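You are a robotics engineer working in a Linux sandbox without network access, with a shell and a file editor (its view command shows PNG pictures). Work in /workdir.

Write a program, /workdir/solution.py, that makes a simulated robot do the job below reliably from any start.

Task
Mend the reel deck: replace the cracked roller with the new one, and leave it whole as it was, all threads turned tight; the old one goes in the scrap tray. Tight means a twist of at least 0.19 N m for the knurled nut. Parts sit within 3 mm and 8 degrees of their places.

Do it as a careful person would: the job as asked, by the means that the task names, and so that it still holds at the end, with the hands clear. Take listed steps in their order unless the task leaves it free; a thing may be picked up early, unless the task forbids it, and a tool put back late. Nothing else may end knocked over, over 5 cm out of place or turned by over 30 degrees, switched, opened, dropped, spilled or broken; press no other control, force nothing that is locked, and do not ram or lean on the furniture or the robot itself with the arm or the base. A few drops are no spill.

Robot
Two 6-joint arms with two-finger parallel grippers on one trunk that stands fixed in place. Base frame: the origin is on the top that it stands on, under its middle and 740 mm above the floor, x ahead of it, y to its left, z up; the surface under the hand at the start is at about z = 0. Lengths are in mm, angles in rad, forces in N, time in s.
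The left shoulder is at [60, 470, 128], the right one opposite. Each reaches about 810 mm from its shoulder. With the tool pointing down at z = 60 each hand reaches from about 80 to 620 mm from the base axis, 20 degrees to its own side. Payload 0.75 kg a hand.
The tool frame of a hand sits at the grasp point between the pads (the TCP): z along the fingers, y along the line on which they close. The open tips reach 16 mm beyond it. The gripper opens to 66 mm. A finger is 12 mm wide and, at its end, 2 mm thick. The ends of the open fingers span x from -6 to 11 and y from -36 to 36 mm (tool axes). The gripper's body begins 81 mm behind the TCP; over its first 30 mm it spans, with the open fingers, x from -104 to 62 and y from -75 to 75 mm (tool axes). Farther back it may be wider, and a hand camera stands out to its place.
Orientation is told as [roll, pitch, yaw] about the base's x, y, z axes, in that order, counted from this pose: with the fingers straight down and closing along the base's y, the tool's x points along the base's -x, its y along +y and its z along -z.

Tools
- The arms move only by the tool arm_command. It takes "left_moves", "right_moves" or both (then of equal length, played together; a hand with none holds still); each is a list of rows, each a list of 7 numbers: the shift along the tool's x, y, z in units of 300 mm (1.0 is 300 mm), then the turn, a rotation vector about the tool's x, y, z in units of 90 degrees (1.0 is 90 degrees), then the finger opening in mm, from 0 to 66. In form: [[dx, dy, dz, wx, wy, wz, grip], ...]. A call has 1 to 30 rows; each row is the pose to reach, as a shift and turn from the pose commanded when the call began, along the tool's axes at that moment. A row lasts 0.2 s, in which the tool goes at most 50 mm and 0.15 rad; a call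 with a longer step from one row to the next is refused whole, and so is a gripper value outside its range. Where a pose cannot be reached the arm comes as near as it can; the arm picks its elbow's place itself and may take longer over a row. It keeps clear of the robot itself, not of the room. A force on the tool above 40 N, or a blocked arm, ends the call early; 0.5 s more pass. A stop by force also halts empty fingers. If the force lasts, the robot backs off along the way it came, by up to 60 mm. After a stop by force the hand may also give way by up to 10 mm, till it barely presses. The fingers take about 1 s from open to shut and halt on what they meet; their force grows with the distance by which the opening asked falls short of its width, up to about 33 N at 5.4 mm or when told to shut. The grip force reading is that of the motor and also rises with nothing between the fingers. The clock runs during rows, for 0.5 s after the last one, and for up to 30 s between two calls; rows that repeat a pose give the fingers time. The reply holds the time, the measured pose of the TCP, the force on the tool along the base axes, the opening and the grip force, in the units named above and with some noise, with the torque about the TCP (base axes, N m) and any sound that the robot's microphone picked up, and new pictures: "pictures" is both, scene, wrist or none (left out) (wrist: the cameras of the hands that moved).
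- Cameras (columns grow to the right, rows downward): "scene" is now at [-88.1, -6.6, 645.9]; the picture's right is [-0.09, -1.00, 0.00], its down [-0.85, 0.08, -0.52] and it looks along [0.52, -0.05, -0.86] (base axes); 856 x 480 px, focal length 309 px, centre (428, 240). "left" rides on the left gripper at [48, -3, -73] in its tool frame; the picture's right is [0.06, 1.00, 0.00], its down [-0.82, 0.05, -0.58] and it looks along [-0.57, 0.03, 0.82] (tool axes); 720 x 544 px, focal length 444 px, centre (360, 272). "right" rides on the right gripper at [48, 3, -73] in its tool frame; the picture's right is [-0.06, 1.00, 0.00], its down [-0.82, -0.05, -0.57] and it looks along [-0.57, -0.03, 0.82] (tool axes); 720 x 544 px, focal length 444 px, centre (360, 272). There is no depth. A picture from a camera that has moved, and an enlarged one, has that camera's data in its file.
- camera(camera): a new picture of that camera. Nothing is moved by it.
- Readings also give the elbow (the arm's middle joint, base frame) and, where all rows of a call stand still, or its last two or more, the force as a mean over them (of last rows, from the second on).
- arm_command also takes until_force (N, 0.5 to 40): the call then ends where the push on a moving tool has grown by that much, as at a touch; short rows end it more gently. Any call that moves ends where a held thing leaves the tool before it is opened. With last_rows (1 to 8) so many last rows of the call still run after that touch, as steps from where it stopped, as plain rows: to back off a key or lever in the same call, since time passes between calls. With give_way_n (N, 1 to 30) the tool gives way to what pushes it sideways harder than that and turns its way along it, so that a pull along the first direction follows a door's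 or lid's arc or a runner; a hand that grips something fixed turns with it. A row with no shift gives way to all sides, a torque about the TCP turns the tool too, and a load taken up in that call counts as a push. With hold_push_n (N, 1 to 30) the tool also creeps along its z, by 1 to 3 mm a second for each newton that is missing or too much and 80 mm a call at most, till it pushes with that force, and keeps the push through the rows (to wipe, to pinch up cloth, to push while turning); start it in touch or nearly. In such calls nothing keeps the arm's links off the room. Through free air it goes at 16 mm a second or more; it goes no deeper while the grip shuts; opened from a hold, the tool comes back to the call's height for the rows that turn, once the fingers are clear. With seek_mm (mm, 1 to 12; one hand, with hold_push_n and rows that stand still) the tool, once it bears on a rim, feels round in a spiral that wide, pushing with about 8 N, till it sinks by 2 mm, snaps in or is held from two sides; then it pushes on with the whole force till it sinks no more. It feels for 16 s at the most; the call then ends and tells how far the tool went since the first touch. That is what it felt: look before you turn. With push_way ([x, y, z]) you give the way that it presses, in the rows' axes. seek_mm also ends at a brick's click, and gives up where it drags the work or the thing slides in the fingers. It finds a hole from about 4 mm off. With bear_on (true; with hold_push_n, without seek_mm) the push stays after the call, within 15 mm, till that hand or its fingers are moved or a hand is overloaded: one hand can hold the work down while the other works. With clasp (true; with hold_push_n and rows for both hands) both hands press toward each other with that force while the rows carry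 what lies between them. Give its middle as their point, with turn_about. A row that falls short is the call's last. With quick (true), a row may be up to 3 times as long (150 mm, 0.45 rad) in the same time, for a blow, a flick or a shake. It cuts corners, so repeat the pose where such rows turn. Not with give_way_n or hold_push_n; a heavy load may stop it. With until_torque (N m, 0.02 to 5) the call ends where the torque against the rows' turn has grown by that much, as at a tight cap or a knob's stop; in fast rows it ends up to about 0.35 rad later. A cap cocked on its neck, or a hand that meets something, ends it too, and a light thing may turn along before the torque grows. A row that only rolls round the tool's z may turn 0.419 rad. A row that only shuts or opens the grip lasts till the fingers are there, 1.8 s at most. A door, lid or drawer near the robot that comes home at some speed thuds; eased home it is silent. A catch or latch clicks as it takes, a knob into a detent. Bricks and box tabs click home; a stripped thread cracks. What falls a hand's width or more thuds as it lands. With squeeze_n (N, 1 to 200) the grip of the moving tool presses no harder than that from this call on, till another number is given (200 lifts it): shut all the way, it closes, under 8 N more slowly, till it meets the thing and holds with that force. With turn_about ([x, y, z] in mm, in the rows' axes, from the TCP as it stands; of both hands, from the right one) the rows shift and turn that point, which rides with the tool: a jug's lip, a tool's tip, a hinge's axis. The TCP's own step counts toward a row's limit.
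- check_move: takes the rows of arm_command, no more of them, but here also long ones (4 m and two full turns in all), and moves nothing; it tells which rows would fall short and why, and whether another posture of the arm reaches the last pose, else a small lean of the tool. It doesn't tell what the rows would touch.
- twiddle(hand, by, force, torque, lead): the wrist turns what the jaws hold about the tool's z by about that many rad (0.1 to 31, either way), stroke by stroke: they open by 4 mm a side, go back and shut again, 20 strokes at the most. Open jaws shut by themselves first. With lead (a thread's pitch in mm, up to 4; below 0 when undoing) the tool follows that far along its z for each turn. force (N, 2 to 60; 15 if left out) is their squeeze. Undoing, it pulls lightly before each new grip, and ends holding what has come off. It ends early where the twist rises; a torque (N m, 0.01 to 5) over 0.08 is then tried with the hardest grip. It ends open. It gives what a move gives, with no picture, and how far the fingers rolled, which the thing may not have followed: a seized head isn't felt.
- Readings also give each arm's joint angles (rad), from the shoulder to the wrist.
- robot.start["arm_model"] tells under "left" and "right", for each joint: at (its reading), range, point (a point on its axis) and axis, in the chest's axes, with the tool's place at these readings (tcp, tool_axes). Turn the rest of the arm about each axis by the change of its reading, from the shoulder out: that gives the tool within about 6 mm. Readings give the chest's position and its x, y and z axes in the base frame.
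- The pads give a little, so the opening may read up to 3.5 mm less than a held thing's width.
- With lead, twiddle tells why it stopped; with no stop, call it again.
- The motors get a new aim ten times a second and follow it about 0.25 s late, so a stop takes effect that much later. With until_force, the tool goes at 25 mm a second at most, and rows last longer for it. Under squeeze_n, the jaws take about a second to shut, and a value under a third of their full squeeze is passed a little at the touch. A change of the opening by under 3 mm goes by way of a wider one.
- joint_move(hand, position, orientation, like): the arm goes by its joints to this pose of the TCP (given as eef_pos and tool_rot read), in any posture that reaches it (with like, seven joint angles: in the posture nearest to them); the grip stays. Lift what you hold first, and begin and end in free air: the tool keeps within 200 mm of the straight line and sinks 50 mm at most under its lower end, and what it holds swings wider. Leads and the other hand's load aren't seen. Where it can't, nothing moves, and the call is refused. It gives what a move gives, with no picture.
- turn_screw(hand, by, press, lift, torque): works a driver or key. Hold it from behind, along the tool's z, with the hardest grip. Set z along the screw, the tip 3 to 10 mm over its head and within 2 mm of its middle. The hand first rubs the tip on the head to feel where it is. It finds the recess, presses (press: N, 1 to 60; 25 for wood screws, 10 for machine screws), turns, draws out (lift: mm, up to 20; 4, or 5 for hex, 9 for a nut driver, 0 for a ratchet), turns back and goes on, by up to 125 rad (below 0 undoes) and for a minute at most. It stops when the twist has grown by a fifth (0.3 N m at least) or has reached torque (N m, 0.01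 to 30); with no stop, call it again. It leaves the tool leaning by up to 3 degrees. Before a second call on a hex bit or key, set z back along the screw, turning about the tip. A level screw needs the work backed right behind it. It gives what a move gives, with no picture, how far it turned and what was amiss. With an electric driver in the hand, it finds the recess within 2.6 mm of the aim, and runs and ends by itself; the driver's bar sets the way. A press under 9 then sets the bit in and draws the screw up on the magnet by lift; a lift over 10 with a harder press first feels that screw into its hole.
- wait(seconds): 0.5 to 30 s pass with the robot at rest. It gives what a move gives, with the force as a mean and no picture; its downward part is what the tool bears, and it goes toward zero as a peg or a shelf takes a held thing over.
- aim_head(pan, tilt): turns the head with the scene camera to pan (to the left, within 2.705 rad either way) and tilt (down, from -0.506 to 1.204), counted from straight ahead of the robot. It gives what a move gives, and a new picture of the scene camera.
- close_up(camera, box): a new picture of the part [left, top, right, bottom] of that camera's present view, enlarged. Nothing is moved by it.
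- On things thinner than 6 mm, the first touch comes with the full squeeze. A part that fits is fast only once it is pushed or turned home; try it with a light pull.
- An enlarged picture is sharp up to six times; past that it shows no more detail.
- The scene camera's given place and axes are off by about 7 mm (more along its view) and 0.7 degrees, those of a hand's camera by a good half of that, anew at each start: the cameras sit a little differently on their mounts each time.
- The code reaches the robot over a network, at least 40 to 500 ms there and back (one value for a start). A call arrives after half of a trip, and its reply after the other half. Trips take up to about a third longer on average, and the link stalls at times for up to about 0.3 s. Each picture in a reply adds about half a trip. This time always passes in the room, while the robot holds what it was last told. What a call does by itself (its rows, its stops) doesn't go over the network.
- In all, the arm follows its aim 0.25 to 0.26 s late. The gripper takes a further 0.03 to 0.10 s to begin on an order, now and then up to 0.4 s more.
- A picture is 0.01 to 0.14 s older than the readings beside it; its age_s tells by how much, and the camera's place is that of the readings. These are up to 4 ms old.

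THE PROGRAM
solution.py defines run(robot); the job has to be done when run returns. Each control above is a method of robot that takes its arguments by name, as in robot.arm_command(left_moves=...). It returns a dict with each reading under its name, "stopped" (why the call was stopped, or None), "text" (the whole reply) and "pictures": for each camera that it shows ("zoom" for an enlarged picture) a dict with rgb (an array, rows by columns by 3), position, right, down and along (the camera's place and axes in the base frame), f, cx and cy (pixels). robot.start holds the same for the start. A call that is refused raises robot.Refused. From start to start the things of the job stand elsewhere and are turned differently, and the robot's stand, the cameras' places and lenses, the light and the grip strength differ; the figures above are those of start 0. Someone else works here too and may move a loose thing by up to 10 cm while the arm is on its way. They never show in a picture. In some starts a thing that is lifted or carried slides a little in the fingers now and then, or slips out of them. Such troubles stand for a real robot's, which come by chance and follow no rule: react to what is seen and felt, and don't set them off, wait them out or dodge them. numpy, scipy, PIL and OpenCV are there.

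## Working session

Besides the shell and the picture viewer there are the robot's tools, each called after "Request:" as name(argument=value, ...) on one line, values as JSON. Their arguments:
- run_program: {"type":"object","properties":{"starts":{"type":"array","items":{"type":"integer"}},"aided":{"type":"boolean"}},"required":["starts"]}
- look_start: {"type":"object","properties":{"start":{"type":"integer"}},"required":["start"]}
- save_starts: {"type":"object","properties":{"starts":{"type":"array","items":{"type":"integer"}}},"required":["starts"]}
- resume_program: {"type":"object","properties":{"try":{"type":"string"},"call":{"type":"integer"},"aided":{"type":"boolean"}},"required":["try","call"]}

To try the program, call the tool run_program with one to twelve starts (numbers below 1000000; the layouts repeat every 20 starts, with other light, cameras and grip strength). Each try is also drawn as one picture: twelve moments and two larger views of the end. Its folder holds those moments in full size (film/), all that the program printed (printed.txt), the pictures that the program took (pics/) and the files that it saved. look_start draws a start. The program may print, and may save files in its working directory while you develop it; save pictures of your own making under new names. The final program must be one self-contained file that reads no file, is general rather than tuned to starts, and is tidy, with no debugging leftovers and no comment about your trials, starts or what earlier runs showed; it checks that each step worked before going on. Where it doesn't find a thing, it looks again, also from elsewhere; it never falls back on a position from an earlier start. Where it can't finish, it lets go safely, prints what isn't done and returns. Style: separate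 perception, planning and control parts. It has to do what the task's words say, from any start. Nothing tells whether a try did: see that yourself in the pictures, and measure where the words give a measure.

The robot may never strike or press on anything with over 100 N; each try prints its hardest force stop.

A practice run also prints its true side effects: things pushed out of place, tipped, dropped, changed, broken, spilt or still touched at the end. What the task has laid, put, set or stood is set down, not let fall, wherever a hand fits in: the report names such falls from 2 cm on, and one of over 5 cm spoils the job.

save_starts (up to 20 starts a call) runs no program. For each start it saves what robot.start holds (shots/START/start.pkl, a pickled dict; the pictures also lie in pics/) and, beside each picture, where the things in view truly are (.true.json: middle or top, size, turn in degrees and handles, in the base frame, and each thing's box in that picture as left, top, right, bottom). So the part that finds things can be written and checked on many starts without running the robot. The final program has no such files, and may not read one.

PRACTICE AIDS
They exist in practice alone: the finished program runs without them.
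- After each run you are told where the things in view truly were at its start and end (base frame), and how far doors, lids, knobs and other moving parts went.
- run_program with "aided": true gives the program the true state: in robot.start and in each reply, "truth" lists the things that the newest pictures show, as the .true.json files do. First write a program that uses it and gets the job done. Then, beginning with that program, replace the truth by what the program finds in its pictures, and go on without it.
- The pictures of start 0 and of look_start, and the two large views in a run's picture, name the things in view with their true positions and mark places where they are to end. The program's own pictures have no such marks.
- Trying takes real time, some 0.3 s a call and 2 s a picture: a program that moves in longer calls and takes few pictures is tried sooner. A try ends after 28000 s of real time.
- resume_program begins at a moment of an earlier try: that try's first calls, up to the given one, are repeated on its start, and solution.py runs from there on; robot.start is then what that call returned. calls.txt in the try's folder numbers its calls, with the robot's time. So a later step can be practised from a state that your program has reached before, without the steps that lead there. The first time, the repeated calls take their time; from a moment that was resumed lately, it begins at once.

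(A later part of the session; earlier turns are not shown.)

```bash
cd /workdir && wc -l src/*.py && cat src/a_geom.py src/b_vision.py
```

```text
  141 src/a_geom.py
  281 src/b_vision.py
  275 src/c_things.py
  153 src/d_plan.py
  214 src/e_hand.py
  271 src/f_job.py
  379 src/g_mend.py
 1714 total
"""Replace the cracked pinch roller of the reel deck.

Lengths are in mm, angles in rad. Poses are 4 x 4 matrices in the base frame.
The file has four parts: geometry, perception, planning and control.
"""
import contextlib
import copy
import itertools
from dataclasses import dataclass

import cv2
import numpy as np
from scipy.spatial.transform import Rotation


class Trouble(Exception):
    """A step could not be done."""


class DeckMoved(Trouble):
    """The deck is no longer where it was seen."""


# ---------------------------------------------------------------- geometry

TOOL_DOWN = np.diag([-1.0, 1.0, -1.0])
SIDE = {"right": 1, "left": -1}
UPPER_ARM, FOREARM, WRIST, ELBOW_BEND = 305.9, 300.0, 199.75, 0.1974
JOINT_RANGES = np.array([(-1.0, 1.9), (-1.2, 1.9), (0.42, 2.7), (-2.0, 2.0), (0.3, 2.1), (-2.9, 2.9)])
TIP = 16.0


def turn(axis, angle):
    c, s = np.cos(angle), np.sin(angle)
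    i, j = {"x": (1, 2), "y": (2, 0), "z": (0, 1)}[axis]
    m = np.eye(3)
    m[i, i], m[i, j], m[j, i], m[j, j] = c, -s, s, c
    return m


def from_rotvec(vector):
    return Rotation.from_rotvec(vector).as_matrix()


def to_rotvec(matrix):
    return Rotation.from_matrix(matrix).as_rotvec()


def pose(position=(0, 0, 0), axes=None):
    m = np.eye(4)
    m[:3, 3] = position
    if axes is not None:
        m[:3, :3] = axes
    return m


def inverse(p):
    return pose(-p[:3, :3].T @ p[:3, 3], p[:3, :3].T)


def apply(p, points):
    return np.asarray(points, float) @ p[:3, :3].T + p[:3, 3]


def shifted(p, shift):
    return pose(p[:3, 3] + shift, p[:3, :3])


def raised(p, height):
    return shifted(p, (0, 0, height))


def at_height(p, height):
    return raised(p, height - p[2, 3])


def upright(position, yaw=0.0):
    return pose(position, turn("z", yaw))


def pointing_down(position, yaw=0.0):
    return pose(position, turn("z", yaw) @ TOOL_DOWN)


def yaw_of(p):
    return float(np.arctan2(-p[0, 1], p[1, 1]))


def lean_of(p):
    return float(np.arccos(min(1.0, abs(p[2, 2]))))


def tilt_of(p):
    return float(np.arccos(np.clip(p[2, 2], -1, 1)))


def wrapped(angle, period=2 * np.pi):
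    return (angle + period / 2) % period - period / 2


def between(a, b, share):
    axes = from_rotvec(share * to_rotvec(b[:3, :3] @ a[:3, :3].T)) @ a[:3, :3]
    return pose(a[:3, 3] + share * (b[:3, 3] - a[:3, 3]), axes)


def gap(a, b):
    """Distance and angle between two poses."""
    return (float(np.linalg.norm(a[:3, 3] - b[:3, 3])),
            float(np.linalg.norm(to_rotvec(a[:3, :3].T @ b[:3, :3]))))


def shoulder(side):
    return np.array([60.0, -470.0 * SIDE[side], 128.0])


def tool_pose(side, q):
    s = SIDE[side]
    heading = turn("z", s * q[0])
    fore = heading @ turn("y", q[1] + q[2])
    axes = fore @ turn("z", s * q[3]) @ turn("y", q[4]) @ turn("z", s * q[5])
    upper = heading @ turn("y", q[1] + ELBOW_BEND)
    return pose(shoulder(side) + UPPER_ARM * upper[:, 2] + FOREARM * fore[:, 2] + WRIST * axes[:, 2], axes)


def joint_angles(side, tool):
    """Elbow-up joint angles for a tool pose; a pose too far away gives the stretched arm."""
    s = SIDE[side]
    w = tool[:3, 3] - WRIST * tool[:3, 2] - shoulder(side)
    heading = np.arctan2(w[1], w[0])
    elbow = np.arccos(np.clip((w @ w - UPPER_ARM ** 2 - FOREARM ** 2) / (2 * UPPER_ARM * FOREARM), -1, 0.995))
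    upper = np.arctan2(np.hypot(w[0], w[1]), w[2]) - np.arctan2(
        FOREARM * np.sin(elbow), UPPER_ARM + FOREARM * np.cos(elbow))
    rest = (turn("z", heading) @ turn("y", upper + elbow)).T @ tool[:3, :3]
    a, b, c = Rotation.from_matrix(rest).as_euler("ZYZ")
    return np.array([s * heading, upper - ELBOW_BEND, elbow + ELBOW_BEND, s * a, b, s * c])


def reachable(side, tool):
    q = joint_angles(side, tool)
    return bool((q > JOINT_RANGES[:, 0]).all() and (q < JOINT_RANGES[:, 1]).all())


# -------------------------------------------------------------- perception

DARK, TEAL, FAINT_TEAL, WOOD, LINE, RING, ANY = range(7)
PALE_WOOD, PLATE_TO_WOOD = (4.95, -0.18, 0.5), (-0.19, -0.135, 0.39)


class View:
    """A picture, with the pose that its camera is believed to have and the colour that it gives the bench."""

    def __init__(self, picture, camera=None, wood=PALE_WOOD):
        self.f, self.wood = picture["f"], wood
        self.centre = np.array([picture["cx"], picture["cy"]]) - 0.5
        u, _, v = np.linalg.svd(np.c_[picture["right"], picture["down"], picture["along"]])
        self.told = pose(picture["position"], u @ v)
        self.camera = self.told if camera is None else camera
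        smooth = cv2.GaussianBlur(picture["rgb"].astype(np.float32), (0, 0), 0.8)
        log = np.log(smooth + 12)
        self.light = smooth.mean(2)
        self.shade = log.mean(2)
        self.green = log[..., 1] - log[..., 0]
        self.warm = log[..., 0] - log[..., 2]
        self.colours = np.dstack([self.shade, self.green, self.warm])
        self.hidden = np.zeros(self.light.shape, np.uint8)

    def within(self, frame):
        """The same view for poses that are told in another frame."""
        view = copy.copy(self)
        view.camera = inverse(frame) @ self.camera
        return view

    def grain(self):
        """At each pixel, the cosine and sine of twice the edge's angle, or zero where there is no edge."""
        dy, dx = np.gradient(cv2.GaussianBlur(self.colours, (0, 0), 1.3), axis=(0, 1))
        grain = np.dstack([(dx * dx - dy * dy).sum(2), (2 * dx * dy).sum(2)])
        grain /= (dx * dx + dy * dy).sum(2, keepdims=True) + 0.025 ** 2
        grain[self.hidden > 0] = grain[[0, -1]] = grain[:, [0, -1]] = 0
        return grain

    def sample(self, image, points):
        last = np.array(self.light.shape[::-1]) - 1
        u, v = np.moveaxis(np.clip(np.round(self.project(points)), 0, last).astype(int), -1, 0)
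        return image[v, u]

    def project(self, points):
        c = apply(inverse(self.camera), points)
        return self.centre + self.f * c[..., :2] / np.maximum(c[..., 2:], 1.0)

    def on_plane(self, pixels, height):
        """Where the rays through these pixels meet a level plane."""
        flat = (np.asarray(pixels, float) - self.centre) / self.f
        rays = np.concatenate([flat, np.ones(flat.shape[:-1] + (1,))], -1) @ self.camera[:3, :3].T
        return self.camera[:3, 3] + rays * (height - self.camera[2, 3]) / np.minimum(rays[..., 2:], -1e-3)

    def shows(self, points, margin=4):
        uv = self.project(points)
        h, w = self.light.shape
        inside = (uv >= margin).all(-1) & (uv[..., 0] < w - 1 - margin) & (uv[..., 1] < h - 1 - margin)
        return inside & (self.sample(self.hidden, points) == 0) & (apply(inverse(self.camera), points)[..., 2] > 20)

    def silhouette(self, *solids):
        """The pixels within the hulls of these sets of points, as far as they are not hidden."""
        drawn = np.zeros(self.hidden.shape, np.uint8)
        for points in solids:
            uv = np.clip(np.round(self.project(points)), -5000, 5000).astype(np.int32)
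            cv2.fillConvexPoly(drawn, cv2.convexHull(uv), 1)
        return drawn & ~self.hidden

    def hide(self, *solids):
        self.hidden = self.hidden | self.silhouette(*solids)


class Outline:
    """Points on the edges of a thing, in its own frame.

    Each row holds a point, the edge's direction, the outward normal, the kind
    of contrast, and the depth of the wall under it. A wall that faces the
    camera shows its foot as the silhouette, one that faces away its top.
    """

    def __init__(self, *parts):
        self.rows = np.vstack([p.rows if isinstance(p, Outline) else p for p in parts])

    def seen_from(self, eye):
        rows = self.rows.copy()
        rows[:, 2] -= rows[:, 10] * facing(rows, eye)
        return rows


class RoundOutline:
    """The edges of a stack of discs (radius, foot, top), with rings on its end faces."""

    def __init__(self, discs, rings):
        self.discs, self.rings = discs, rings

    def seen_from(self, eye):
        rows = []
        for radius, foot, top in self.discs:
            for z, face_shows in ((foot, eye[2] < foot), (top, eye[2] > top)):
                rim = round_edge((0, 0, z), radius, round(3 * radius), ANY)
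                rows.append(rim[facing(rim, eye) | face_shows])
            if np.hypot(*eye[:2]) > 1.5 * radius:
                for s in (1, -1):
                    n = turn("z", np.arctan2(eye[1], eye[0]) + s * np.arccos(radius / np.hypot(*eye[:2])))[:, 0]
                    rows.append(line_edge(radius * n + (0, 0, foot + 2), radius * n + (0, 0, top - 2), 4, n, ANY))
        rows = np.vstack(rows + self.rings)
        rays = (eye - rows[:, :3]) / np.linalg.norm(eye - rows[:, :3], axis=1, keepdims=True)
        toward_eye = rows[:, :3] + np.arange(2.5, 30, 2)[:, None, None] * rays
        off_axis, z = np.hypot(toward_eye[..., 0], toward_eye[..., 1]), toward_eye[..., 2]
        hidden = sum((off_axis < radius - 0.3) & (z > foot) & (z < top) for radius, foot, top in self.discs)
        return rows[~hidden.any(0)]


def facing(rows, eye):
    return ((eye - rows[:, :3]) * rows[:, 6:9]).sum(1) > 0


def line_edge(a, b, count, normal, kind, wall=0.0):
    a, b = np.array(a, float), np.array(b, float)
    rest = np.r_[(b - a) / np.linalg.norm(b - a), normal, kind, wall]
    return np.c_[np.linspace(a, b, count), np.tile(rest, (count, 1))]


def round_edge(centre, radius, count, kind, wall=0.0):
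    angle = np.arange(count) * 2 * np.pi / count
    normal = np.c_[np.cos(angle), np.sin(angle), 0 * angle]
    along = np.c_[-np.sin(angle), np.cos(angle), 0 * angle]
    return np.c_[centre + radius * normal, along, normal, np.tile([kind, wall], (count, 1))]


def box_edges(x0, x1, y0, y1, z, spacing, kind, wall=0.0, corner=2.5):
    nx, ny = (max(3, round(d / spacing)) for d in (x1 - x0, y1 - y0))
    return np.vstack(
        [line_edge((x, y0 + corner, z), (x, y1 - corner, z), ny, (s, 0, 0), kind, wall) for x, s in ((x0, -1), (x1, 1))]
        + [line_edge((x0 + corner, y, z), (x1 - corner, y, z), nx, (0, s, 0), kind, wall) for y, s in ((y0, -1), (y1, 1))])


def edges_in(view, outline, place):
    """The outline's visible points, with their pixels, their outward normals in the picture and their kinds."""
    rows = outline.seen_from(apply(inverse(place), view.camera[:3, 3]))
    points, along, normals = apply(place, rows[:, :3]), rows[:, 3:6] @ place[:3, :3].T, rows[:, 6:9] @ place[:3, :3].T
    uv = view.project(points)
    tangent = view.project(points + 0.2 * along) - uv
    n = np.c_[tangent[:, 1], -tangent[:, 0]]
    n /= np.linalg.norm(n, axis=1, keepdims=True) + 1e-9
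    outward = ((view.project(points + 0.2 * normals) - uv) * n).sum(1, keepdims=True) >= 0
    return points, uv, np.where(outward, n, -n), rows[:, 9].astype(int)


def find_edges(view, outline, place, reach):
    """Search across each edge point for the expected contrast, up to `reach` pixels away."""
    points, uv, n, kind = edges_in(view, outline, place)
    steps = np.arange(-reach - 2, reach + 2.01, 0.5)
    profiles = 0
    for aside in (-1.5, 0, 1.5):
        at = ((uv + aside * n[:, ::-1] * (-1, 1))[:, None] + steps[:, None] * n[:, None]).astype(np.float32)
        profiles += np.array([cv2.remap(c, at[..., 0], at[..., 1], cv2.INTER_LINEAR, borderMode=cv2.BORDER_REPLICATE)
                              for c in (view.light, view.shade, view.green, view.warm)]) / 3
    light, shade, green, warm = profiles[:, :, 6:-2] - profiles[:, :, 2:-6]
    light = light / (profiles[0].max(1, keepdims=True) + 12)
    valley = (profiles[1, :, :-8] + profiles[1, :, 8:]) / 2 - profiles[1, :, 4:-4]
    score = np.choose(kind[:, None], [
        1.5 * light, -1.5 * green, -4 * green, -warm, 1.5 * valley, -1.5 * valley,
        np.sqrt(shade ** 2 + green ** 2 + warm ** 2)])
    best = np.clip(score.argmax(1), 1, score.shape[1] - 2)
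    a, b, c = (score[np.arange(len(best)), best + k] for k in (-1, 0, 1))
    offset = steps[4:-4][best] + 0.5 * np.clip((a - c) / (2 * np.minimum(a - 2 * b + c, -1e-6)), -1, 1)
    shown = view.shows(points)
    return points, uv + offset[:, None] * n, n, shown & (b > 0.12) & (b >= a) & (b >= c), shown


class Fit:
    """The pose of a thing, with how many of its edge points were found and how many are in view."""

    def __init__(self, place, found=0, shown=0):
        self.place, self.found, self.shown = place, found, shown
        self.quality = found - shown / 2

    def good(self, count, share):
        return self.found >= count and self.found >= share * self.shown


def align(view, outline, guess, spread, pivot=None, start=None, reaches=(10, 6, 4, 3, 3), slack=1.2):
    """Fit the pose of an outline to a picture.

    `spread` tells how far it may be from `guess`: three turns about `pivot`, then three shifts.
    """
    pivot = apply(inverse(guess), guess[:3, 3] if pivot is None else pivot)
    weight = np.asarray(spread, float) ** -2
    place = guess if start is None else start
    axes, eye = view.camera[:3, :3], view.camera[:3, 3]
    for reach in reaches:
        points, pixels, n, ok, shown = find_edges(view, outline, place, reach)
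        local, pixels, n = apply(inverse(place), points[ok]), pixels[ok], n[ok]
        for _ in range(6):
            points, middle = apply(place, local), apply(place, pivot)
            c = (points - eye) @ axes
            miss = ((view.centre + view.f * c[:, :2] / c[:, 2:] - pixels) * n).sum(1)
            slope = view.f / c[:, 2:] * np.c_[n, -(n * c[:, :2]).sum(1) / c[:, 2]] @ axes.T
            jacobian = np.c_[np.cross(points - middle, slope), slope]
            trust = (1 + (miss / max(slack, reach / 2.5)) ** 2) ** -2
            back = np.r_[to_rotvec(guess[:3, :3] @ place[:3, :3].T), apply(guess, pivot) - middle]
            step = np.linalg.solve(jacobian.T @ (jacobian * trust[:, None]) + np.diag(weight),
                                   weight * back - jacobian.T @ (trust * miss))
            place = pose(middle + step[3:], from_rotvec(step[:3])) @ pose(-middle) @ place
    return Fit(place, int((np.abs(miss) < slack).sum()), int(shown.sum()))


def likely_poses(view, outline, places, shifts, keep=4):
    """Try each place with each shift, and keep those whose outlines follow the picture's edges best."""
    grain, found = view.grain(), []
    for place in places:
        points, _, n, _ = edges_in(view, outline, place)
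        expected = np.c_[n[:, 0] ** 2 - n[:, 1] ** 2, 2 * n[:, 0] * n[:, 1]]
        votes = np.einsum("spc,pc->s", view.sample(grain, points + shifts[:, None]), expected) / len(n)
        found.append((votes.max(), shifted(place, shifts[votes.argmax()])))
    return [place for _, place in sorted(found, key=lambda f: -f[0])[:keep]]


def grid(*axes):
    """All shifts within a box; each axis is told by its half width and its step."""
    steps = [step * np.arange(-round(half / step), round(half / step) + 1) for half, step in axes]
    return np.stack(np.meshgrid(*steps), -1).reshape(-1, len(axes))


def rough_poses(view, outline, guess, span=72, keep=4):
    """Likely poses when the guess may be many pixels off: slide, turn and scale the outline over the picture."""
    shrink, pad = 4, 60
    fields = {}
    for kind, channel in ((DARK, view.shade), (TEAL, -view.green), (WOOD, -view.warm)):
        small = cv2.resize(channel, None, fx=1 / shrink, fy=1 / shrink, interpolation=cv2.INTER_AREA)
        g = np.stack(np.gradient(cv2.GaussianBlur(small, (0, 0), 0.9))[::-1], -1)
        g = g / (np.linalg.norm(g, axis=-1, keepdims=True) + 0.05) * (view.hidden[::shrink, ::shrink, None] == 0)
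        fields[kind] = np.pad(g, ((pad, pad), (pad, pad), (0, 0)))
    s = span // shrink
    distance = np.linalg.norm(guess[:3, 3] - view.camera[:3, 3])
    found = []
    for roll in np.linspace(-0.12, 0.12, 7):
        for nearer in np.linspace(-0.06, 0.06, 5):
            place = view.camera @ upright((0, 0, nearer * distance), roll) @ inverse(view.camera) @ guess
            _, uv, normals, kinds = edges_in(view, outline, place)
            votes = np.zeros((2 * s + 1, 2 * s + 1))
            for (u, v), n, kind in zip(np.round((uv + 0.5) / shrink - 0.5).astype(int) + pad, normals, kinds):
                if kind in fields and s <= u < fields[kind].shape[1] - s and s <= v < fields[kind].shape[0] - s:
                    votes += np.maximum(fields[kind][v - s:v + s + 1, u - s:u + s + 1] @ n, 0) ** 2
            dv, du = (np.array(np.unravel_index(votes.argmax(), votes.shape)) - s) * shrink / view.f
            slide = view.camera @ pose(axes=from_rotvec((-dv, du, 0))) @ inverse(view.camera)
            found.append((votes.max(), slide @ place))
    return [place for _, place in sorted(found, key=lambda f: -f[0])[:keep]]


def finger_outline(opening):
    edges = (((5, 0, 16.2), (-3, -0.1, 15.9), 6, (0, -1, 0.3)),
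             ((-3.73, 0.55, 10), (-21.19, 5.44, -38), 14, (0, -1, 0)),
             ((8.75, 2.81, 14), (14.47, 14.85, -14), 14, (1, 0, 1)))
    out = np.array([0, opening / 2, 0])
    return Outline(*[line_edge((a + out) * (1, s, 1), (b + out) * (1, s, 1), count, np.multiply(n, (1, s, 1)), DARK)
                     for s in (1, -1) for a, b, count, n in edges])


def hide_fingers(view, tool, opening):
    hull = np.array([(7, -1, 17), (-7.5, -1, 17), (10, 3, 17), (-26, 5, -48), (18, 18, -17), (24, 4, -25),
                     (24, 75, -36), (-26, 75, -48), (-10, 75, -70), (-20, 7, -70)], float)
    for s in (1, -1):
        view.hide(apply(tool, (hull + (0, opening / 2, 0)) * (1, s, 1)))


def find_mount(picture, told_mount, opening):
    """The pose of a hand's camera in its tool frame, from the silhouettes of the fingers."""
    view = View(picture, np.eye(4))
    outline, guess = finger_outline(opening), inverse(told_mount)
    points, _, n, _ = edges_in(view, outline, guess)
    g = np.stack(np.gradient(cv2.GaussianBlur(view.shade, (0, 0), 3))[::-1], -1)
    g /= np.linalg.norm(g, axis=-1, keepdims=True) + 0.03
    shifts = grid((9, 1), (9, 1), (20, 2))
    uv = np.round(view.project(points + shifts[:, None])).astype(int)
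    votes = (g[uv[..., 1].clip(0, g.shape[0] - 1), uv[..., 0].clip(0, g.shape[1] - 1)] * n).sum(-1).clip(0).sum(1)
    fit = align(view, outline, guess, (0.015, 0.015, 0.015, 8, 8, 18), pivot=np.zeros(3),
                start=shifted(guess, shifts[votes.argmax()]), reaches=(8, 5, 3, 3))
    return Fit(inverse(fit.place), fit.found, fit.shown)
```

```bash
cd /workdir && cat src/c_things.py src/d_plan.py
```

```text
@dataclass(frozen=True)
class Shape:
    """A kind of part. Its frame lies in its foot."""

    outline: object
    size: tuple
    pinch: float
    waist: float
    colour: object
    ups: tuple = (0.0,)

    @property
    def is_round(self):
        return isinstance(self.outline, RoundOutline)

    @property
    def opening(self):
        return self.waist + 14

    def solids(self, place, margin=0.0):
        """The part in this pose, as the corners of a few convex pieces."""
        if self.is_round:
            return [apply(place, np.vstack([round_edge((0, 0, z), radius + margin, 20, ANY)[:, :3] for z in ends]))
                    for radius, *ends in self.outline.discs]
        return [corners(place, np.add(size, (2 * margin, 2 * margin, 0))) for size in (COVER_PLATE, COVER_RIDGE)]


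def is_brass(shade, green, warm):
    return warm + green > 0.22


def is_black(shade, green, warm):
    return (shade < -0.45) & (shade + 1.2 * warm < -0.85) & (green < 0.33)


def is_brown(shade, green, warm):
    return (np.abs(warm - green - 0.4 * shade - 0.62) < 0.24) & (green < -0.08)


def is_teal(shade, green, warm):
    return green > 0.33


def is_red(shade, green, warm):
    return green < -0.42


def is_bare(shade, green, warm):
    return (np.abs(green - 0.08 * shade) < 0.055) & (np.abs(warm) < 0.19) & (shade > -0.8)


# The deck's frame lies under its middle, with x toward the reels.
PLATE = 62.6
DECK_SIZE = (234.0, 270.0, PLATE)
STUDS = {"left": np.array([-42.0, 75.0, 93.0]), "right": np.array([-42.0, -75.0, 93.0])}
NUT_STANDS = {"left": np.array([8.0, 68.0, PLATE]), "right": np.array([8.0, -68.0, PLATE])}
STUD_TOP, PITCH, THREAD = 104.0, 1.0, 6.0
COVER_SEAT = np.array([-42.0, 0.0, 80.0])
COVER_PLATE, COVER_RIDGE = (56.0, 184.0, 13.0), (24.0, 70.0, 27.0)
PIN, PIN_TOP = np.array([-42.0, -25.0, 66.0]), 85.0
TRAY_SIZE, TRAY_FLOOR = (130.0, 170.0, 30.0), 4.0
BENCH = ((-40.0, 560.0), (-600.0, 600.0))

DECK = Outline(
    box_edges(81.0, 101.5, -17.5, 17.5, PLATE, 4.4, DARK),
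    box_edges(-108.2, -81.1, -112.6, -55.6, PLATE, 4.4, LINE),
    *[round_edge((60.4, s * 70.25, 67.5), 29.9, 32, DARK, 3.7) for s in (1, -1)],
    *[round_edge((60.4, s * 70.25, 69.0), 23.0, 24, RING) for s in (1, -1)],
    *[line_edge((-105, s * 125.5, 62.1), (105, s * 125.5, 62.1), 24, (0, -s, 0), WOOD) for s in (1, -1)],
    *[line_edge((x, y - 7, 67.7), (x, y + 7, 67.7), 4, (s, 0, 0), DARK, 3.5)
      for y in np.arange(5) * 25 - 4.85 for x, s in ((-105.0, -1), (-87.6, 1))],
    *[line_edge((-101, y, 67.7), (-91, y, 67.7), 4, (0, s, 0), DARK, 3.5) for y, s in ((-15.85, -1), (106.15, 1))])
COVER_RIM = Outline(
    line_edge((28, -88, 13), (28, 88, 13), 36, (1, 0, 0), TEAL, 3),
    *[line_edge((-25, s * 92, 13), (25, s * 92, 13), 16, (0, s, 0), TEAL, 3) for s in (1, -1)],
    *[line_edge((-28, s * 67, 13), (-28, s * 89, 13), 8, (-1, 0, 0), TEAL, 3) for s in (1, -1)])
COVER_OUTLINE = Outline(
    COVER_RIM, line_edge((-28, -58, 13), (-28, 58, 13), 24, (-1, 0, 0), TEAL, 11.6),
    *[line_edge((-8, s * 35.1, 25), (8, s * 35.1, 25), 8, (0, s, 0), FAINT_TEAL, 12) for s in (1, -1)],
    *[round_edge((0, s * 75, 13), 3.7, 8, ANY) for s in (1, -1)])
NUT_OUTLINE = RoundOutline([(7.7, 0.3, 9), (12.7, 9, 23)], [
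    round_edge((0, 0, 1.1), 3.2, 24, DARK), round_edge((0, 0, 22.9), 3.55, 24, DARK)])
ROLLER_OUTLINE = RoundOutline([(15, 0, 18)], [
    round_edge((0, 0, z), radius, 16, ANY) for radius, z in ((8, -0.1), (8, 18.1), (3.3, 1.2), (3.3, 16.8))])

COVER = Shape(COVER_OUTLINE, (56, 184, 27), 20, 23, is_teal, (-0.35, 0.0, 0.35))
NUT = Shape(NUT_OUTLINE, (26, 26, 23), 14, 25, is_brass, (0.0, 0.55, 1.1, np.pi / 2, 2.35, np.pi))
NEW_ROLLER = Shape(ROLLER_OUTLINE, (30, 30, 18), 10, 29.5, is_black, (0.0, 0.75, np.pi / 2))
OLD_ROLLER = Shape(ROLLER_OUTLINE, (30, 30, 18), 10, 29.5, is_brown, (0.0, 0.75, np.pi / 2))


def wood_colour(view, deck):
    """The colour that the bench has for this camera and in this light, judged by the deck's grey plate."""
    points = apply(deck, grid((110, 4), (118, 4), (0, 1)) + (0, 0, PLATE))
    colours = view.sample(view.colours, points[view.shows(points)])
    return np.median(colours[colours[:, 0] > np.median(colours[:, 0]) - 0.1], 0) + PLATE_TO_WOOD


def tint(view, blur=0.5):
    """The picture's shade, green and warm, counted from the colour that the bench has in it."""
    samples = view.colours[::8, ::8].reshape(-1, 3)
    wooden = samples[(np.abs(samples - view.wood) < (0.6, 0.08, 0.15)).all(1)]
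    return np.moveaxis(cv2.GaussianBlur(view.colours, (0, 0), blur) - np.median([*wooden, *[view.wood] * 99], 0), -1, 0)


def colour_mask(view, colour, near):
    """The pixels that have this colour, without small gaps and slivers, for things as far away as a point."""
    mask, scale = colour(*tint(view)).astype(np.uint8), view.f / np.linalg.norm(near - view.camera[:3, 3])
    for operation, reach in ((cv2.MORPH_CLOSE, 3.0), (cv2.MORPH_OPEN, 1.0)):
        width = 2 * int(np.clip(reach * scale, 1, 12)) + 1
        mask = cv2.morphologyEx(mask, operation, cv2.getStructuringElement(cv2.MORPH_ELLIPSE, (width, width)))
    return mask & ~view.hidden


def bare_bench(view, step=4.0):
    """Points on the bench, and how far round each of them it is seen to be empty."""
    points = np.stack(np.meshgrid(*[np.arange(*ends, step) for ends in BENCH], [0.0], indexing="ij"), -1)[:, :, 0]
    bare = (view.shows(points) & view.sample(is_bare(*tint(view, 2.0)), points)).astype(np.uint8)
    bare = cv2.morphologyEx(bare, cv2.MORPH_CLOSE, np.ones((3, 3)))
    return points, step * cv2.distanceTransform(np.pad(bare, 1), cv2.DIST_L2, 5)[1:-1, 1:-1]


def corners(place, size):
    return apply(place, np.array(list(itertools.product((-0.5, 0.5), (-0.5, 0.5), (0, 1)))) * size)


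def over(frame, size, points, margin=0.0):
    return (np.abs(apply(inverse(frame), points)[..., :2]) < np.array(size[:2]) / 2 + margin).all(-1)


def patches(view, colour, size, level):
    """Level poses of the patches that have this colour and about this size, if they rest at `level`."""
    mask, found = colour_mask(view, colour, view.camera[:3, 3] * (1, 1, 0)), []
    for contour in cv2.findContours(mask, cv2.RETR_LIST, cv2.CHAIN_APPROX_NONE)[0]:
        points = view.on_plane(contour[:, 0], level + size[2] / 2)[:, :2].astype(np.float32)
        middle, (width, length), degrees = cv2.minAreaRect(points)
        if width > length:
            width, length, degrees = length, width, degrees + 90
        fits = all(0.6 * want - 5 < got < 1.2 * want + 22 for got, want in zip((width, length), size))
        if fits and all(low < at < high for at, (low, high) in zip(middle, BENCH)):
            found.append(upright((*middle, level), wrapped(np.radians(degrees), np.pi)))
    return found


def top_of(block):
    return block[0][2, 3] + block[1][2]


def level_under(point, supports):
    return max([0.0] + [top_of(block) for block in supports if over(*block, point, -12)])


def rough_places(view, shape, supports):
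    """Where a part may lie: on one of these blocks, or on the bench where none of them hides it."""
    found = []
    for block in [*supports, (pose(), (np.inf, np.inf, 5.0))]:
        for place in patches(view, shape.colour, shape.size, top_of(block)):
            pixel = view.project(place[:3, 3] + (0, 0, shape.size[2] / 2))
            hidden = any(over(*b, view.on_plane(pixel, top_of(b) + 10), -15) for b in supports if top_of(b) > top_of(block))
            if over(*block, place[:3, 3], 5) and not hidden:
                found.append(place)
    return found


def rough_decks(view):
    return [cover @ pose(-COVER_SEAT) for cover in patches(view, is_teal, COVER.size, COVER_SEAT[2])]


def closed_deck(eye):
    """The edges of the deck and of its seated cover, without those that the cover hides from an eye."""
    points, top = DECK.rows[:, :3], COVER_SEAT[2] + COVER_PLATE[2]
    crossings = points + (eye - points) * (top - points[:, 2:]) / (eye[2] - points[:, 2:])
    hidden = over(pose(COVER_SEAT), COVER_PLATE, crossings, 3)
    return Outline(DECK.rows[~hidden], COVER_RIM.rows + np.r_[COVER_SEAT, np.zeros(8)])


def fit_deck(view, closed, guess, doubt, pivot):
    """Fit the deck; `doubt` tells by how many mm the guess may be off, with turns about `pivot` to match."""
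    outline = closed_deck(apply(inverse(guess), view.camera[:3, 3])) if closed else DECK
    starts = rough_poses(view, outline, guess) if doubt > 5 else [guess]
    spread = (doubt / 200,) * 3 + (doubt,) * 3
    return max((align(view, outline, guess, spread, pivot, start) for start in starts), key=lambda f: f.found)


def best_fit(view, shape, starts, spread, slack=1.2):
    fits = [align(view, shape.outline, start, spread, apply(start, (0, 0, shape.pinch)), reaches=reaches, slack=slack)
            for start in starts for reaches in ((4, 3, 3), (12, 8, 5, 3, 3))]
    return max(fits, key=lambda f: f.quality)


def fit_held(view, shape, hold):
    """The pose of a part in the fingers, where it may have slid and swung. The view is in the tool's frame."""
    spread, slack = (0.02, 0.1, 0.01, 3, 0.6, 3), 1.8 if shape.is_round else 1.2
    fit = best_fit(view, shape, [hold], spread, slack)
    if fit.good(30, 0.72) and gap(fit.place, hold)[0] < 1:
        return fit
    pinch = pose(apply(hold, (0, 0, shape.pinch)))
    swung = [pinch @ pose(axes=turn("y", a)) @ inverse(pinch) @ hold for a in np.arange(-0.7, 0.71, 0.035)]
    starts = likely_poses(view, shape.outline, swung, grid((12, 1), (1, 1), (12, 1)))
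    moved = best_fit(view, shape, starts, spread, slack)
    return moved if moved.quality > fit.quality + 4 * (gap(moved.place, hold)[1] > 0.2) else fit


def fit_resting(view, shape, guess, span):
    """The pose of a part that rests within `span` of the guess, turned about as the guess is."""
    turns = [0.0] if shape.is_round else np.arange(-span, span + 1, 2) / 100
    places = [pose(guess[:3, 3], turn("z", a) @ guess[:3, :3]) for a in turns]
    shifts = grid((span, 1), (span, 1), (span * 0.6, 2))
    starts = likely_poses(view, shape.outline, places, shifts)
    return best_fit(view, shape, [guess] + starts, (0.02, 0.02, 0.02, 4, 4, 4))


def fit_cover(view, guess):
    """The pose of the cover's rim, exact enough to find the studs. The view is in the deck's frame."""
    start = fit_resting(view, COVER, guess, 10).place
    return align(view, COVER_RIM, guess, (0.03, 0.004, 0.1, 9, 9, 9), apply(guess, (0, 0, 13)), start, (6, 4, 3, 3))


def patch_near(view, shape, guess, span):
    """The pixels round the guess that have the part's colour."""
    middle, reach = apply(guess, (0, 0, shape.size[2] / 2)), span + shape.size[1] / 2 + 4
    window = view.silhouette(middle + round_edge((0, 0, 0), reach, 16, ANY)[:, :3] @ view.camera[:3, :3].T)
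    return colour_mask(view, shape.colour, middle) & window


def overlap(a, b):
    return np.count_nonzero(a & b) / max(np.count_nonzero(a | b), 1)


def is_shown(view, shape, fit):
    """Whether a fit has enough of the part's edges and colour. Glare may bleach the top of an upright part."""
    drawn = view.silhouette(*shape.solids(fit.place))
    coloured = overlap(drawn, drawn & patch_near(view, shape, fit.place, 0))
    if coloured > 0.5:
        return fit.good(25, 0.55)
    return tilt_of(fit.place) < 0.45 and fit.good(50, 0.7 - 0.3 * coloured)


def laid_over(view, shape, place, patch):
    """The pose shifted so that its silhouette has the middle and, within reason, the area of a patch."""
    wanted, eye = cv2.moments(patch), view.camera[:3, 3]
    for _ in range(3):
        drawn = cv2.moments(view.silhouette(*shape.solids(place)))
        if drawn["m00"] and wanted["m00"]:
            middle = apply(place, (0, 0, shape.size[2] / 2))
            pixel = view.project(middle) + [wanted[k] / wanted["m00"] - drawn[k] / drawn["m00"] for k in ("m10", "m01")]
            farther = np.clip(np.sqrt(drawn["m00"] / wanted["m00"]), 0.97, 1.02)
            place = shifted(place, eye + farther * (view.on_plane(pixel, middle[2]) - eye) - middle)
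    return place


def fit_anyhow(view, shape, guess, span):
    """The pose of a part that may lie near the guess in any way, by its edges and its patch of colour."""
    middle, patch = pose(apply(guess, (0, 0, shape.size[2] / 2))), patch_near(view, shape, guess, span)

    def likeness(place):
        return overlap(view.silhouette(*shape.solids(place)), patch)

    resting, fits = fit_resting(view, shape, guess, span), []
    if not shape.is_round and resting.good(30, 0.75):
        return resting
    for up in shape.ups:
        if shape.is_round:
            turns = [turn("z", a) @ turn("y", up) for a in np.arange(0, 2 * np.pi, 0.2 if np.sin(up) > 0.4 else 7)]
        else:
            turns = [turn("z", yaw_of(guess) + a) @ turn("x", b) @ turn("y", up)
                     for a in np.arange(-0.15, 0.16, 0.075) for b in np.arange(-0.3, 0.31, 0.1)]
        places = [middle @ pose(axes=axes) @ pose((0, 0, -shape.size[2] / 2)) for axes in turns]
        laid = sorted((laid_over(view, shape, place, patch) for place in places), key=likeness)[-3:]
        edged = likely_poses(view, shape.outline, places, grid((span, 1.5), (span, 1.5), (12, 4)), keep=2)
        fits += [best_fit(view, shape, [start], (0.15, 0.15, 0.15, 4, 4, 4)) for start in laid + edged]
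    return max([resting, *fits], key=lambda f: f.quality + 60 * likeness(f.place) + 3 * (f is resting))




# ---------------------------------------------------------------- planning

PINCH_DEPTH = 12.0
TRAVEL_HEIGHT, CARRY_HEIGHT, STAIR = 160.0, 38.0, 20.0
LEANS = (0.62, 0.74, -0.85, -0.95)
ROBOT_BLOCKS = [(pose(), (70, 70, 700)), *[(pose(shoulder(side) * (1, 1, 0)), (170, 170, 90)) for side in SIDE]]
DECK_BLOCKS = [((0, 0), DECK_SIZE), ((-96, 45), (18, 122, 68)), ((-30, 40), (17, 40, 79)), ((-23.5, -25), (6, 6, 83)),
               (PIN[:2], (6, 6, PIN_TOP)), *[(stud[:2], (6, 6, STUD_TOP)) for stud in STUDS.values()],
               *[((x, s * y), size) for s in (1, -1) for x, y, size in (
                   (60, 70, (60, 60, 69)), (60, 70, (8, 8, 85)), (-10, 110, (10, 10, 76)), (-42, 75, (10, 10, 90)))]]
LEAFLET_BLOCKS = [((260, 0), (220, 640, 85)), ((295, 0), (220, 640, 265))]
TRAY_BLOCKS = [block for s in (1, -1) for block in (((63 * s, 0), (6, 170, 30)), ((0, 83 * s), (130, 6, 30)))]


def other(side):
    return "left" if side == "right" else "right"


def viewing_yaw(side):
    """With this yaw a hand's camera looks over the deck."""
    return 0.6 * SIDE[side]


def backed(tool, distance):
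    return tool @ pose((0, 0, -distance))


def gripper_points(opening):
    fingers = [(x, s * (opening / 2 + share * min(2 + back / 2, 42)), TIP - back) for back in np.arange(0, 97, 8)
               for x in (-4 - back / 3, 0, 7 + back / 4) for share in (0, 0.5, 1) for s in (1, -1)]
    body = [(x, y, z) for x in np.linspace(-104, 62, 9) for y in np.linspace(-75, 75, 7) for z in (-81, -111)]
    wrist = list(itertools.product((-40, 40), (-40, 40), (-150, -WRIST)))
    return np.array(fingers + body + wrist)


def clearances(tool, opening, blocks):
    """How far the gripper stays from the bench and from each block (a level pose with a size)."""
    points = apply(tool, gripper_points(opening))
    found = [points[:, 2].min()]
    for place, size in blocks:
        local = apply(inverse(place), points)
        out = np.c_[np.abs(local[:, :2]) - np.array(size[:2]) / 2, local[:, 2] - size[2]]
        found.append((np.linalg.norm(out.clip(0), axis=1) + out.max(1).clip(max=0)).min())
    return np.array(found)


def ranked(hand, choices, opening, blocks, margin=0.0, approach=35.0):
    """The pairs of a part's pose and its pose in the fingers that the arm can do, those with most room first."""
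    def cost(choice):
        tool = choice[0] @ inverse(choice[1])
        way = [tool, backed(tool, approach)]
        if lean_of(tool) > 0.3:
            way.append(at_height(way[1], TRAVEL_HEIGHT))
        if not all(map(hand.reaches, way)):
            return np.inf
        room = np.min([clearances(p, opening, blocks) for p in way], 0)
        if room[0] < 0 or room[1:].min() < margin:
            return np.inf
        yaw, axis = wrapped(yaw_of(tool) - viewing_yaw(hand.side)), choice[1][:3, 2]
        askew = abs(axis[1]) * np.hypot(axis[0], axis[2])
        return 3 * (14 - room).clip(0).sum() + 5 * abs(yaw) + 40 * lean_of(tool) + 70 * askew

    costs = [cost(choice) for choice in choices]
    return [choices[k] for k in np.argsort(costs) if costs[k] < np.inf]


def safe_height(tool, shape, hold, blocks):
    """The lowest height at which the tool and its load pass well over all that lies under them."""
    half, margin = np.array(shape.size) / 2, 8 + shape.size[1] / 15
    load = grid(*[(h, h / np.ceil(h / 14)) for h in half]) + (0, 0, half[2])
    points = apply(tool, np.vstack([apply(hold, load), gripper_points(shape.waist)]))
    rises = [CARRY_HEIGHT - points[:, 2].min()]
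    for block in blocks:
        rises += list(top_of(block) + margin - points[over(*block, points, margin), 2])
    return min(4 * np.ceil((tool[2, 3] + max(rises)) / 4), TRAVEL_HEIGHT)


def low_way(start, goal, shape, hold, blocks):
    """The corners of a way that steps up and down with the things under it, so that a load cannot fall far."""
    distance, angle = gap(start, goal)
    tools = [between(start, goal, share) for share in np.linspace(0, 1, 2 + int(distance / 6 + angle / 0.1))]
    heights = [safe_height(tool, shape, hold, blocks) for tool in tools]
    heights = np.minimum(np.maximum.accumulate(heights), np.maximum.accumulate(heights[::-1])[::-1])
    heights += (heights.max() - heights) % STAIR
    way = [at_height(start, heights[0])]
    for before, after, first, second in zip(tools, tools[1:], heights, heights[1:]):
        if first != second:
            way += [at_height(before if second > first else after, height) for height in (first, second)]
    return way + [at_height(goal, heights[-1])]


def hold_for(shape, swing=0.0, spin=0.0):
    """A part's pose in the fingers, with its axis swung away from theirs."""
    return pose((0, 0, PINCH_DEPTH), TOOL_DOWN @ turn("y", swing) @ turn("z", spin)) @ pose((0, 0, -shape.pinch))


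def spun(shape, place):
    """The poses in which a part looks the same."""
    return [place @ upright((0, 0, 0), a) for a in np.arange(32) * np.pi / 16] if shape.is_round else [place]


def grasps(shape, place):
    """Ways to take a part. One that has fallen over is taken with the hand leaning toward its top."""
    if not shape.is_round:
        return [(place, hold_for(shape, spin=spin)) for spin in (np.pi / 2, -np.pi / 2)]
    tilt = tilt_of(place)
    if tilt < 0.6:
        return [(p, hold_for(shape)) for p in spun(shape, place)]
    if tilt > 2.6:
        return [(p, hold_for(shape, np.sign(lean) * np.pi - lean)) for p in spun(shape, place) for lean in LEANS]
    lying = upright(place[:3, 3], np.arctan2(place[1, 2], place[0, 2])) @ pose(axes=turn("y", tilt))
    return [(lying @ upright((0, 0, 0), np.pi * (lean < 0)), hold_for(shape, np.sign(lean) * tilt - lean))
            for lean in LEANS]


def rough_grasps(shape, place):
    """Ways to get a part out of a tight spot. The hand may lean, and close on any two sides of a round part."""
    if shape.is_round:
        pinches, sideways = [(0, 0, shape.pinch)], [0]
        yaws = np.arctan2(place[1, 2], place[0, 2]) + np.arange(16) * np.pi / 8
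    else:
        pinches, sideways = [(0, along, shape.pinch) for along in (0, 20, -20)], [0, 0.14, -0.14, 0.28, -0.28]
        yaws = yaw_of(place) + np.array([0.5, -0.5]) * np.pi
    tools = [pose(apply(place, pinch), turn("z", yaw) @ turn("x", aside) @ turn("y", lean) @ TOOL_DOWN)
             for pinch, yaw, aside, lean in itertools.product(pinches, yaws, sideways, np.arange(-3, 4) * 0.2)]
    return [(place, inverse(backed(tool, PINCH_DEPTH + 14 * abs(tool[2, 1]))) @ place) for tool in tools]


def rests(shape, hold):
    """The poses in which a held part can be set on the bench as far as the hand leans, the most upright first."""
    if not shape.is_round:
        return [pose()]
    wrist = -hold[2, :3]
    swing, spin = np.arctan2(np.hypot(*wrist[:2]), wrist[2]), np.pi - np.arctan2(wrist[1], wrist[0])
    heights = {0.0: shape.pinch, np.pi / 2: shape.size[0] / 2, np.pi: shape.size[2] - shape.pinch}
    return [pose((0, 0, height), turn("y", tilt) @ turn("z", spin)) @ pose((0, 0, -shape.pinch))
            for tilt, height in heights.items() if abs(swing - tilt) < 1.15]


def free_spots(points, room, shape, near, level_axes):
    """Spots with room for the part and the fingers, the nearest first."""
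    step = points[1, 0, 0] - points[0, 0, 0]
    for along in np.linspace(-1, 1, 5) * (shape.size[1] - shape.size[0]) / 2:
        shift = np.round(along * level_axes[:2, 1] / step).astype(int)
        room = np.minimum(room, np.roll(room, shift, (0, 1)))
    cost = (np.linalg.norm(points[..., :2] - near, axis=-1) + 15 * (44 - room).clip(0))[room > 33]
    left, spots = points[room > 33][np.argsort(cost)], []
    while len(left):
        spots.append(pose(left[0], level_axes))
        left = left[np.linalg.norm(left - left[0], axis=1) > 22]
    return spots
```

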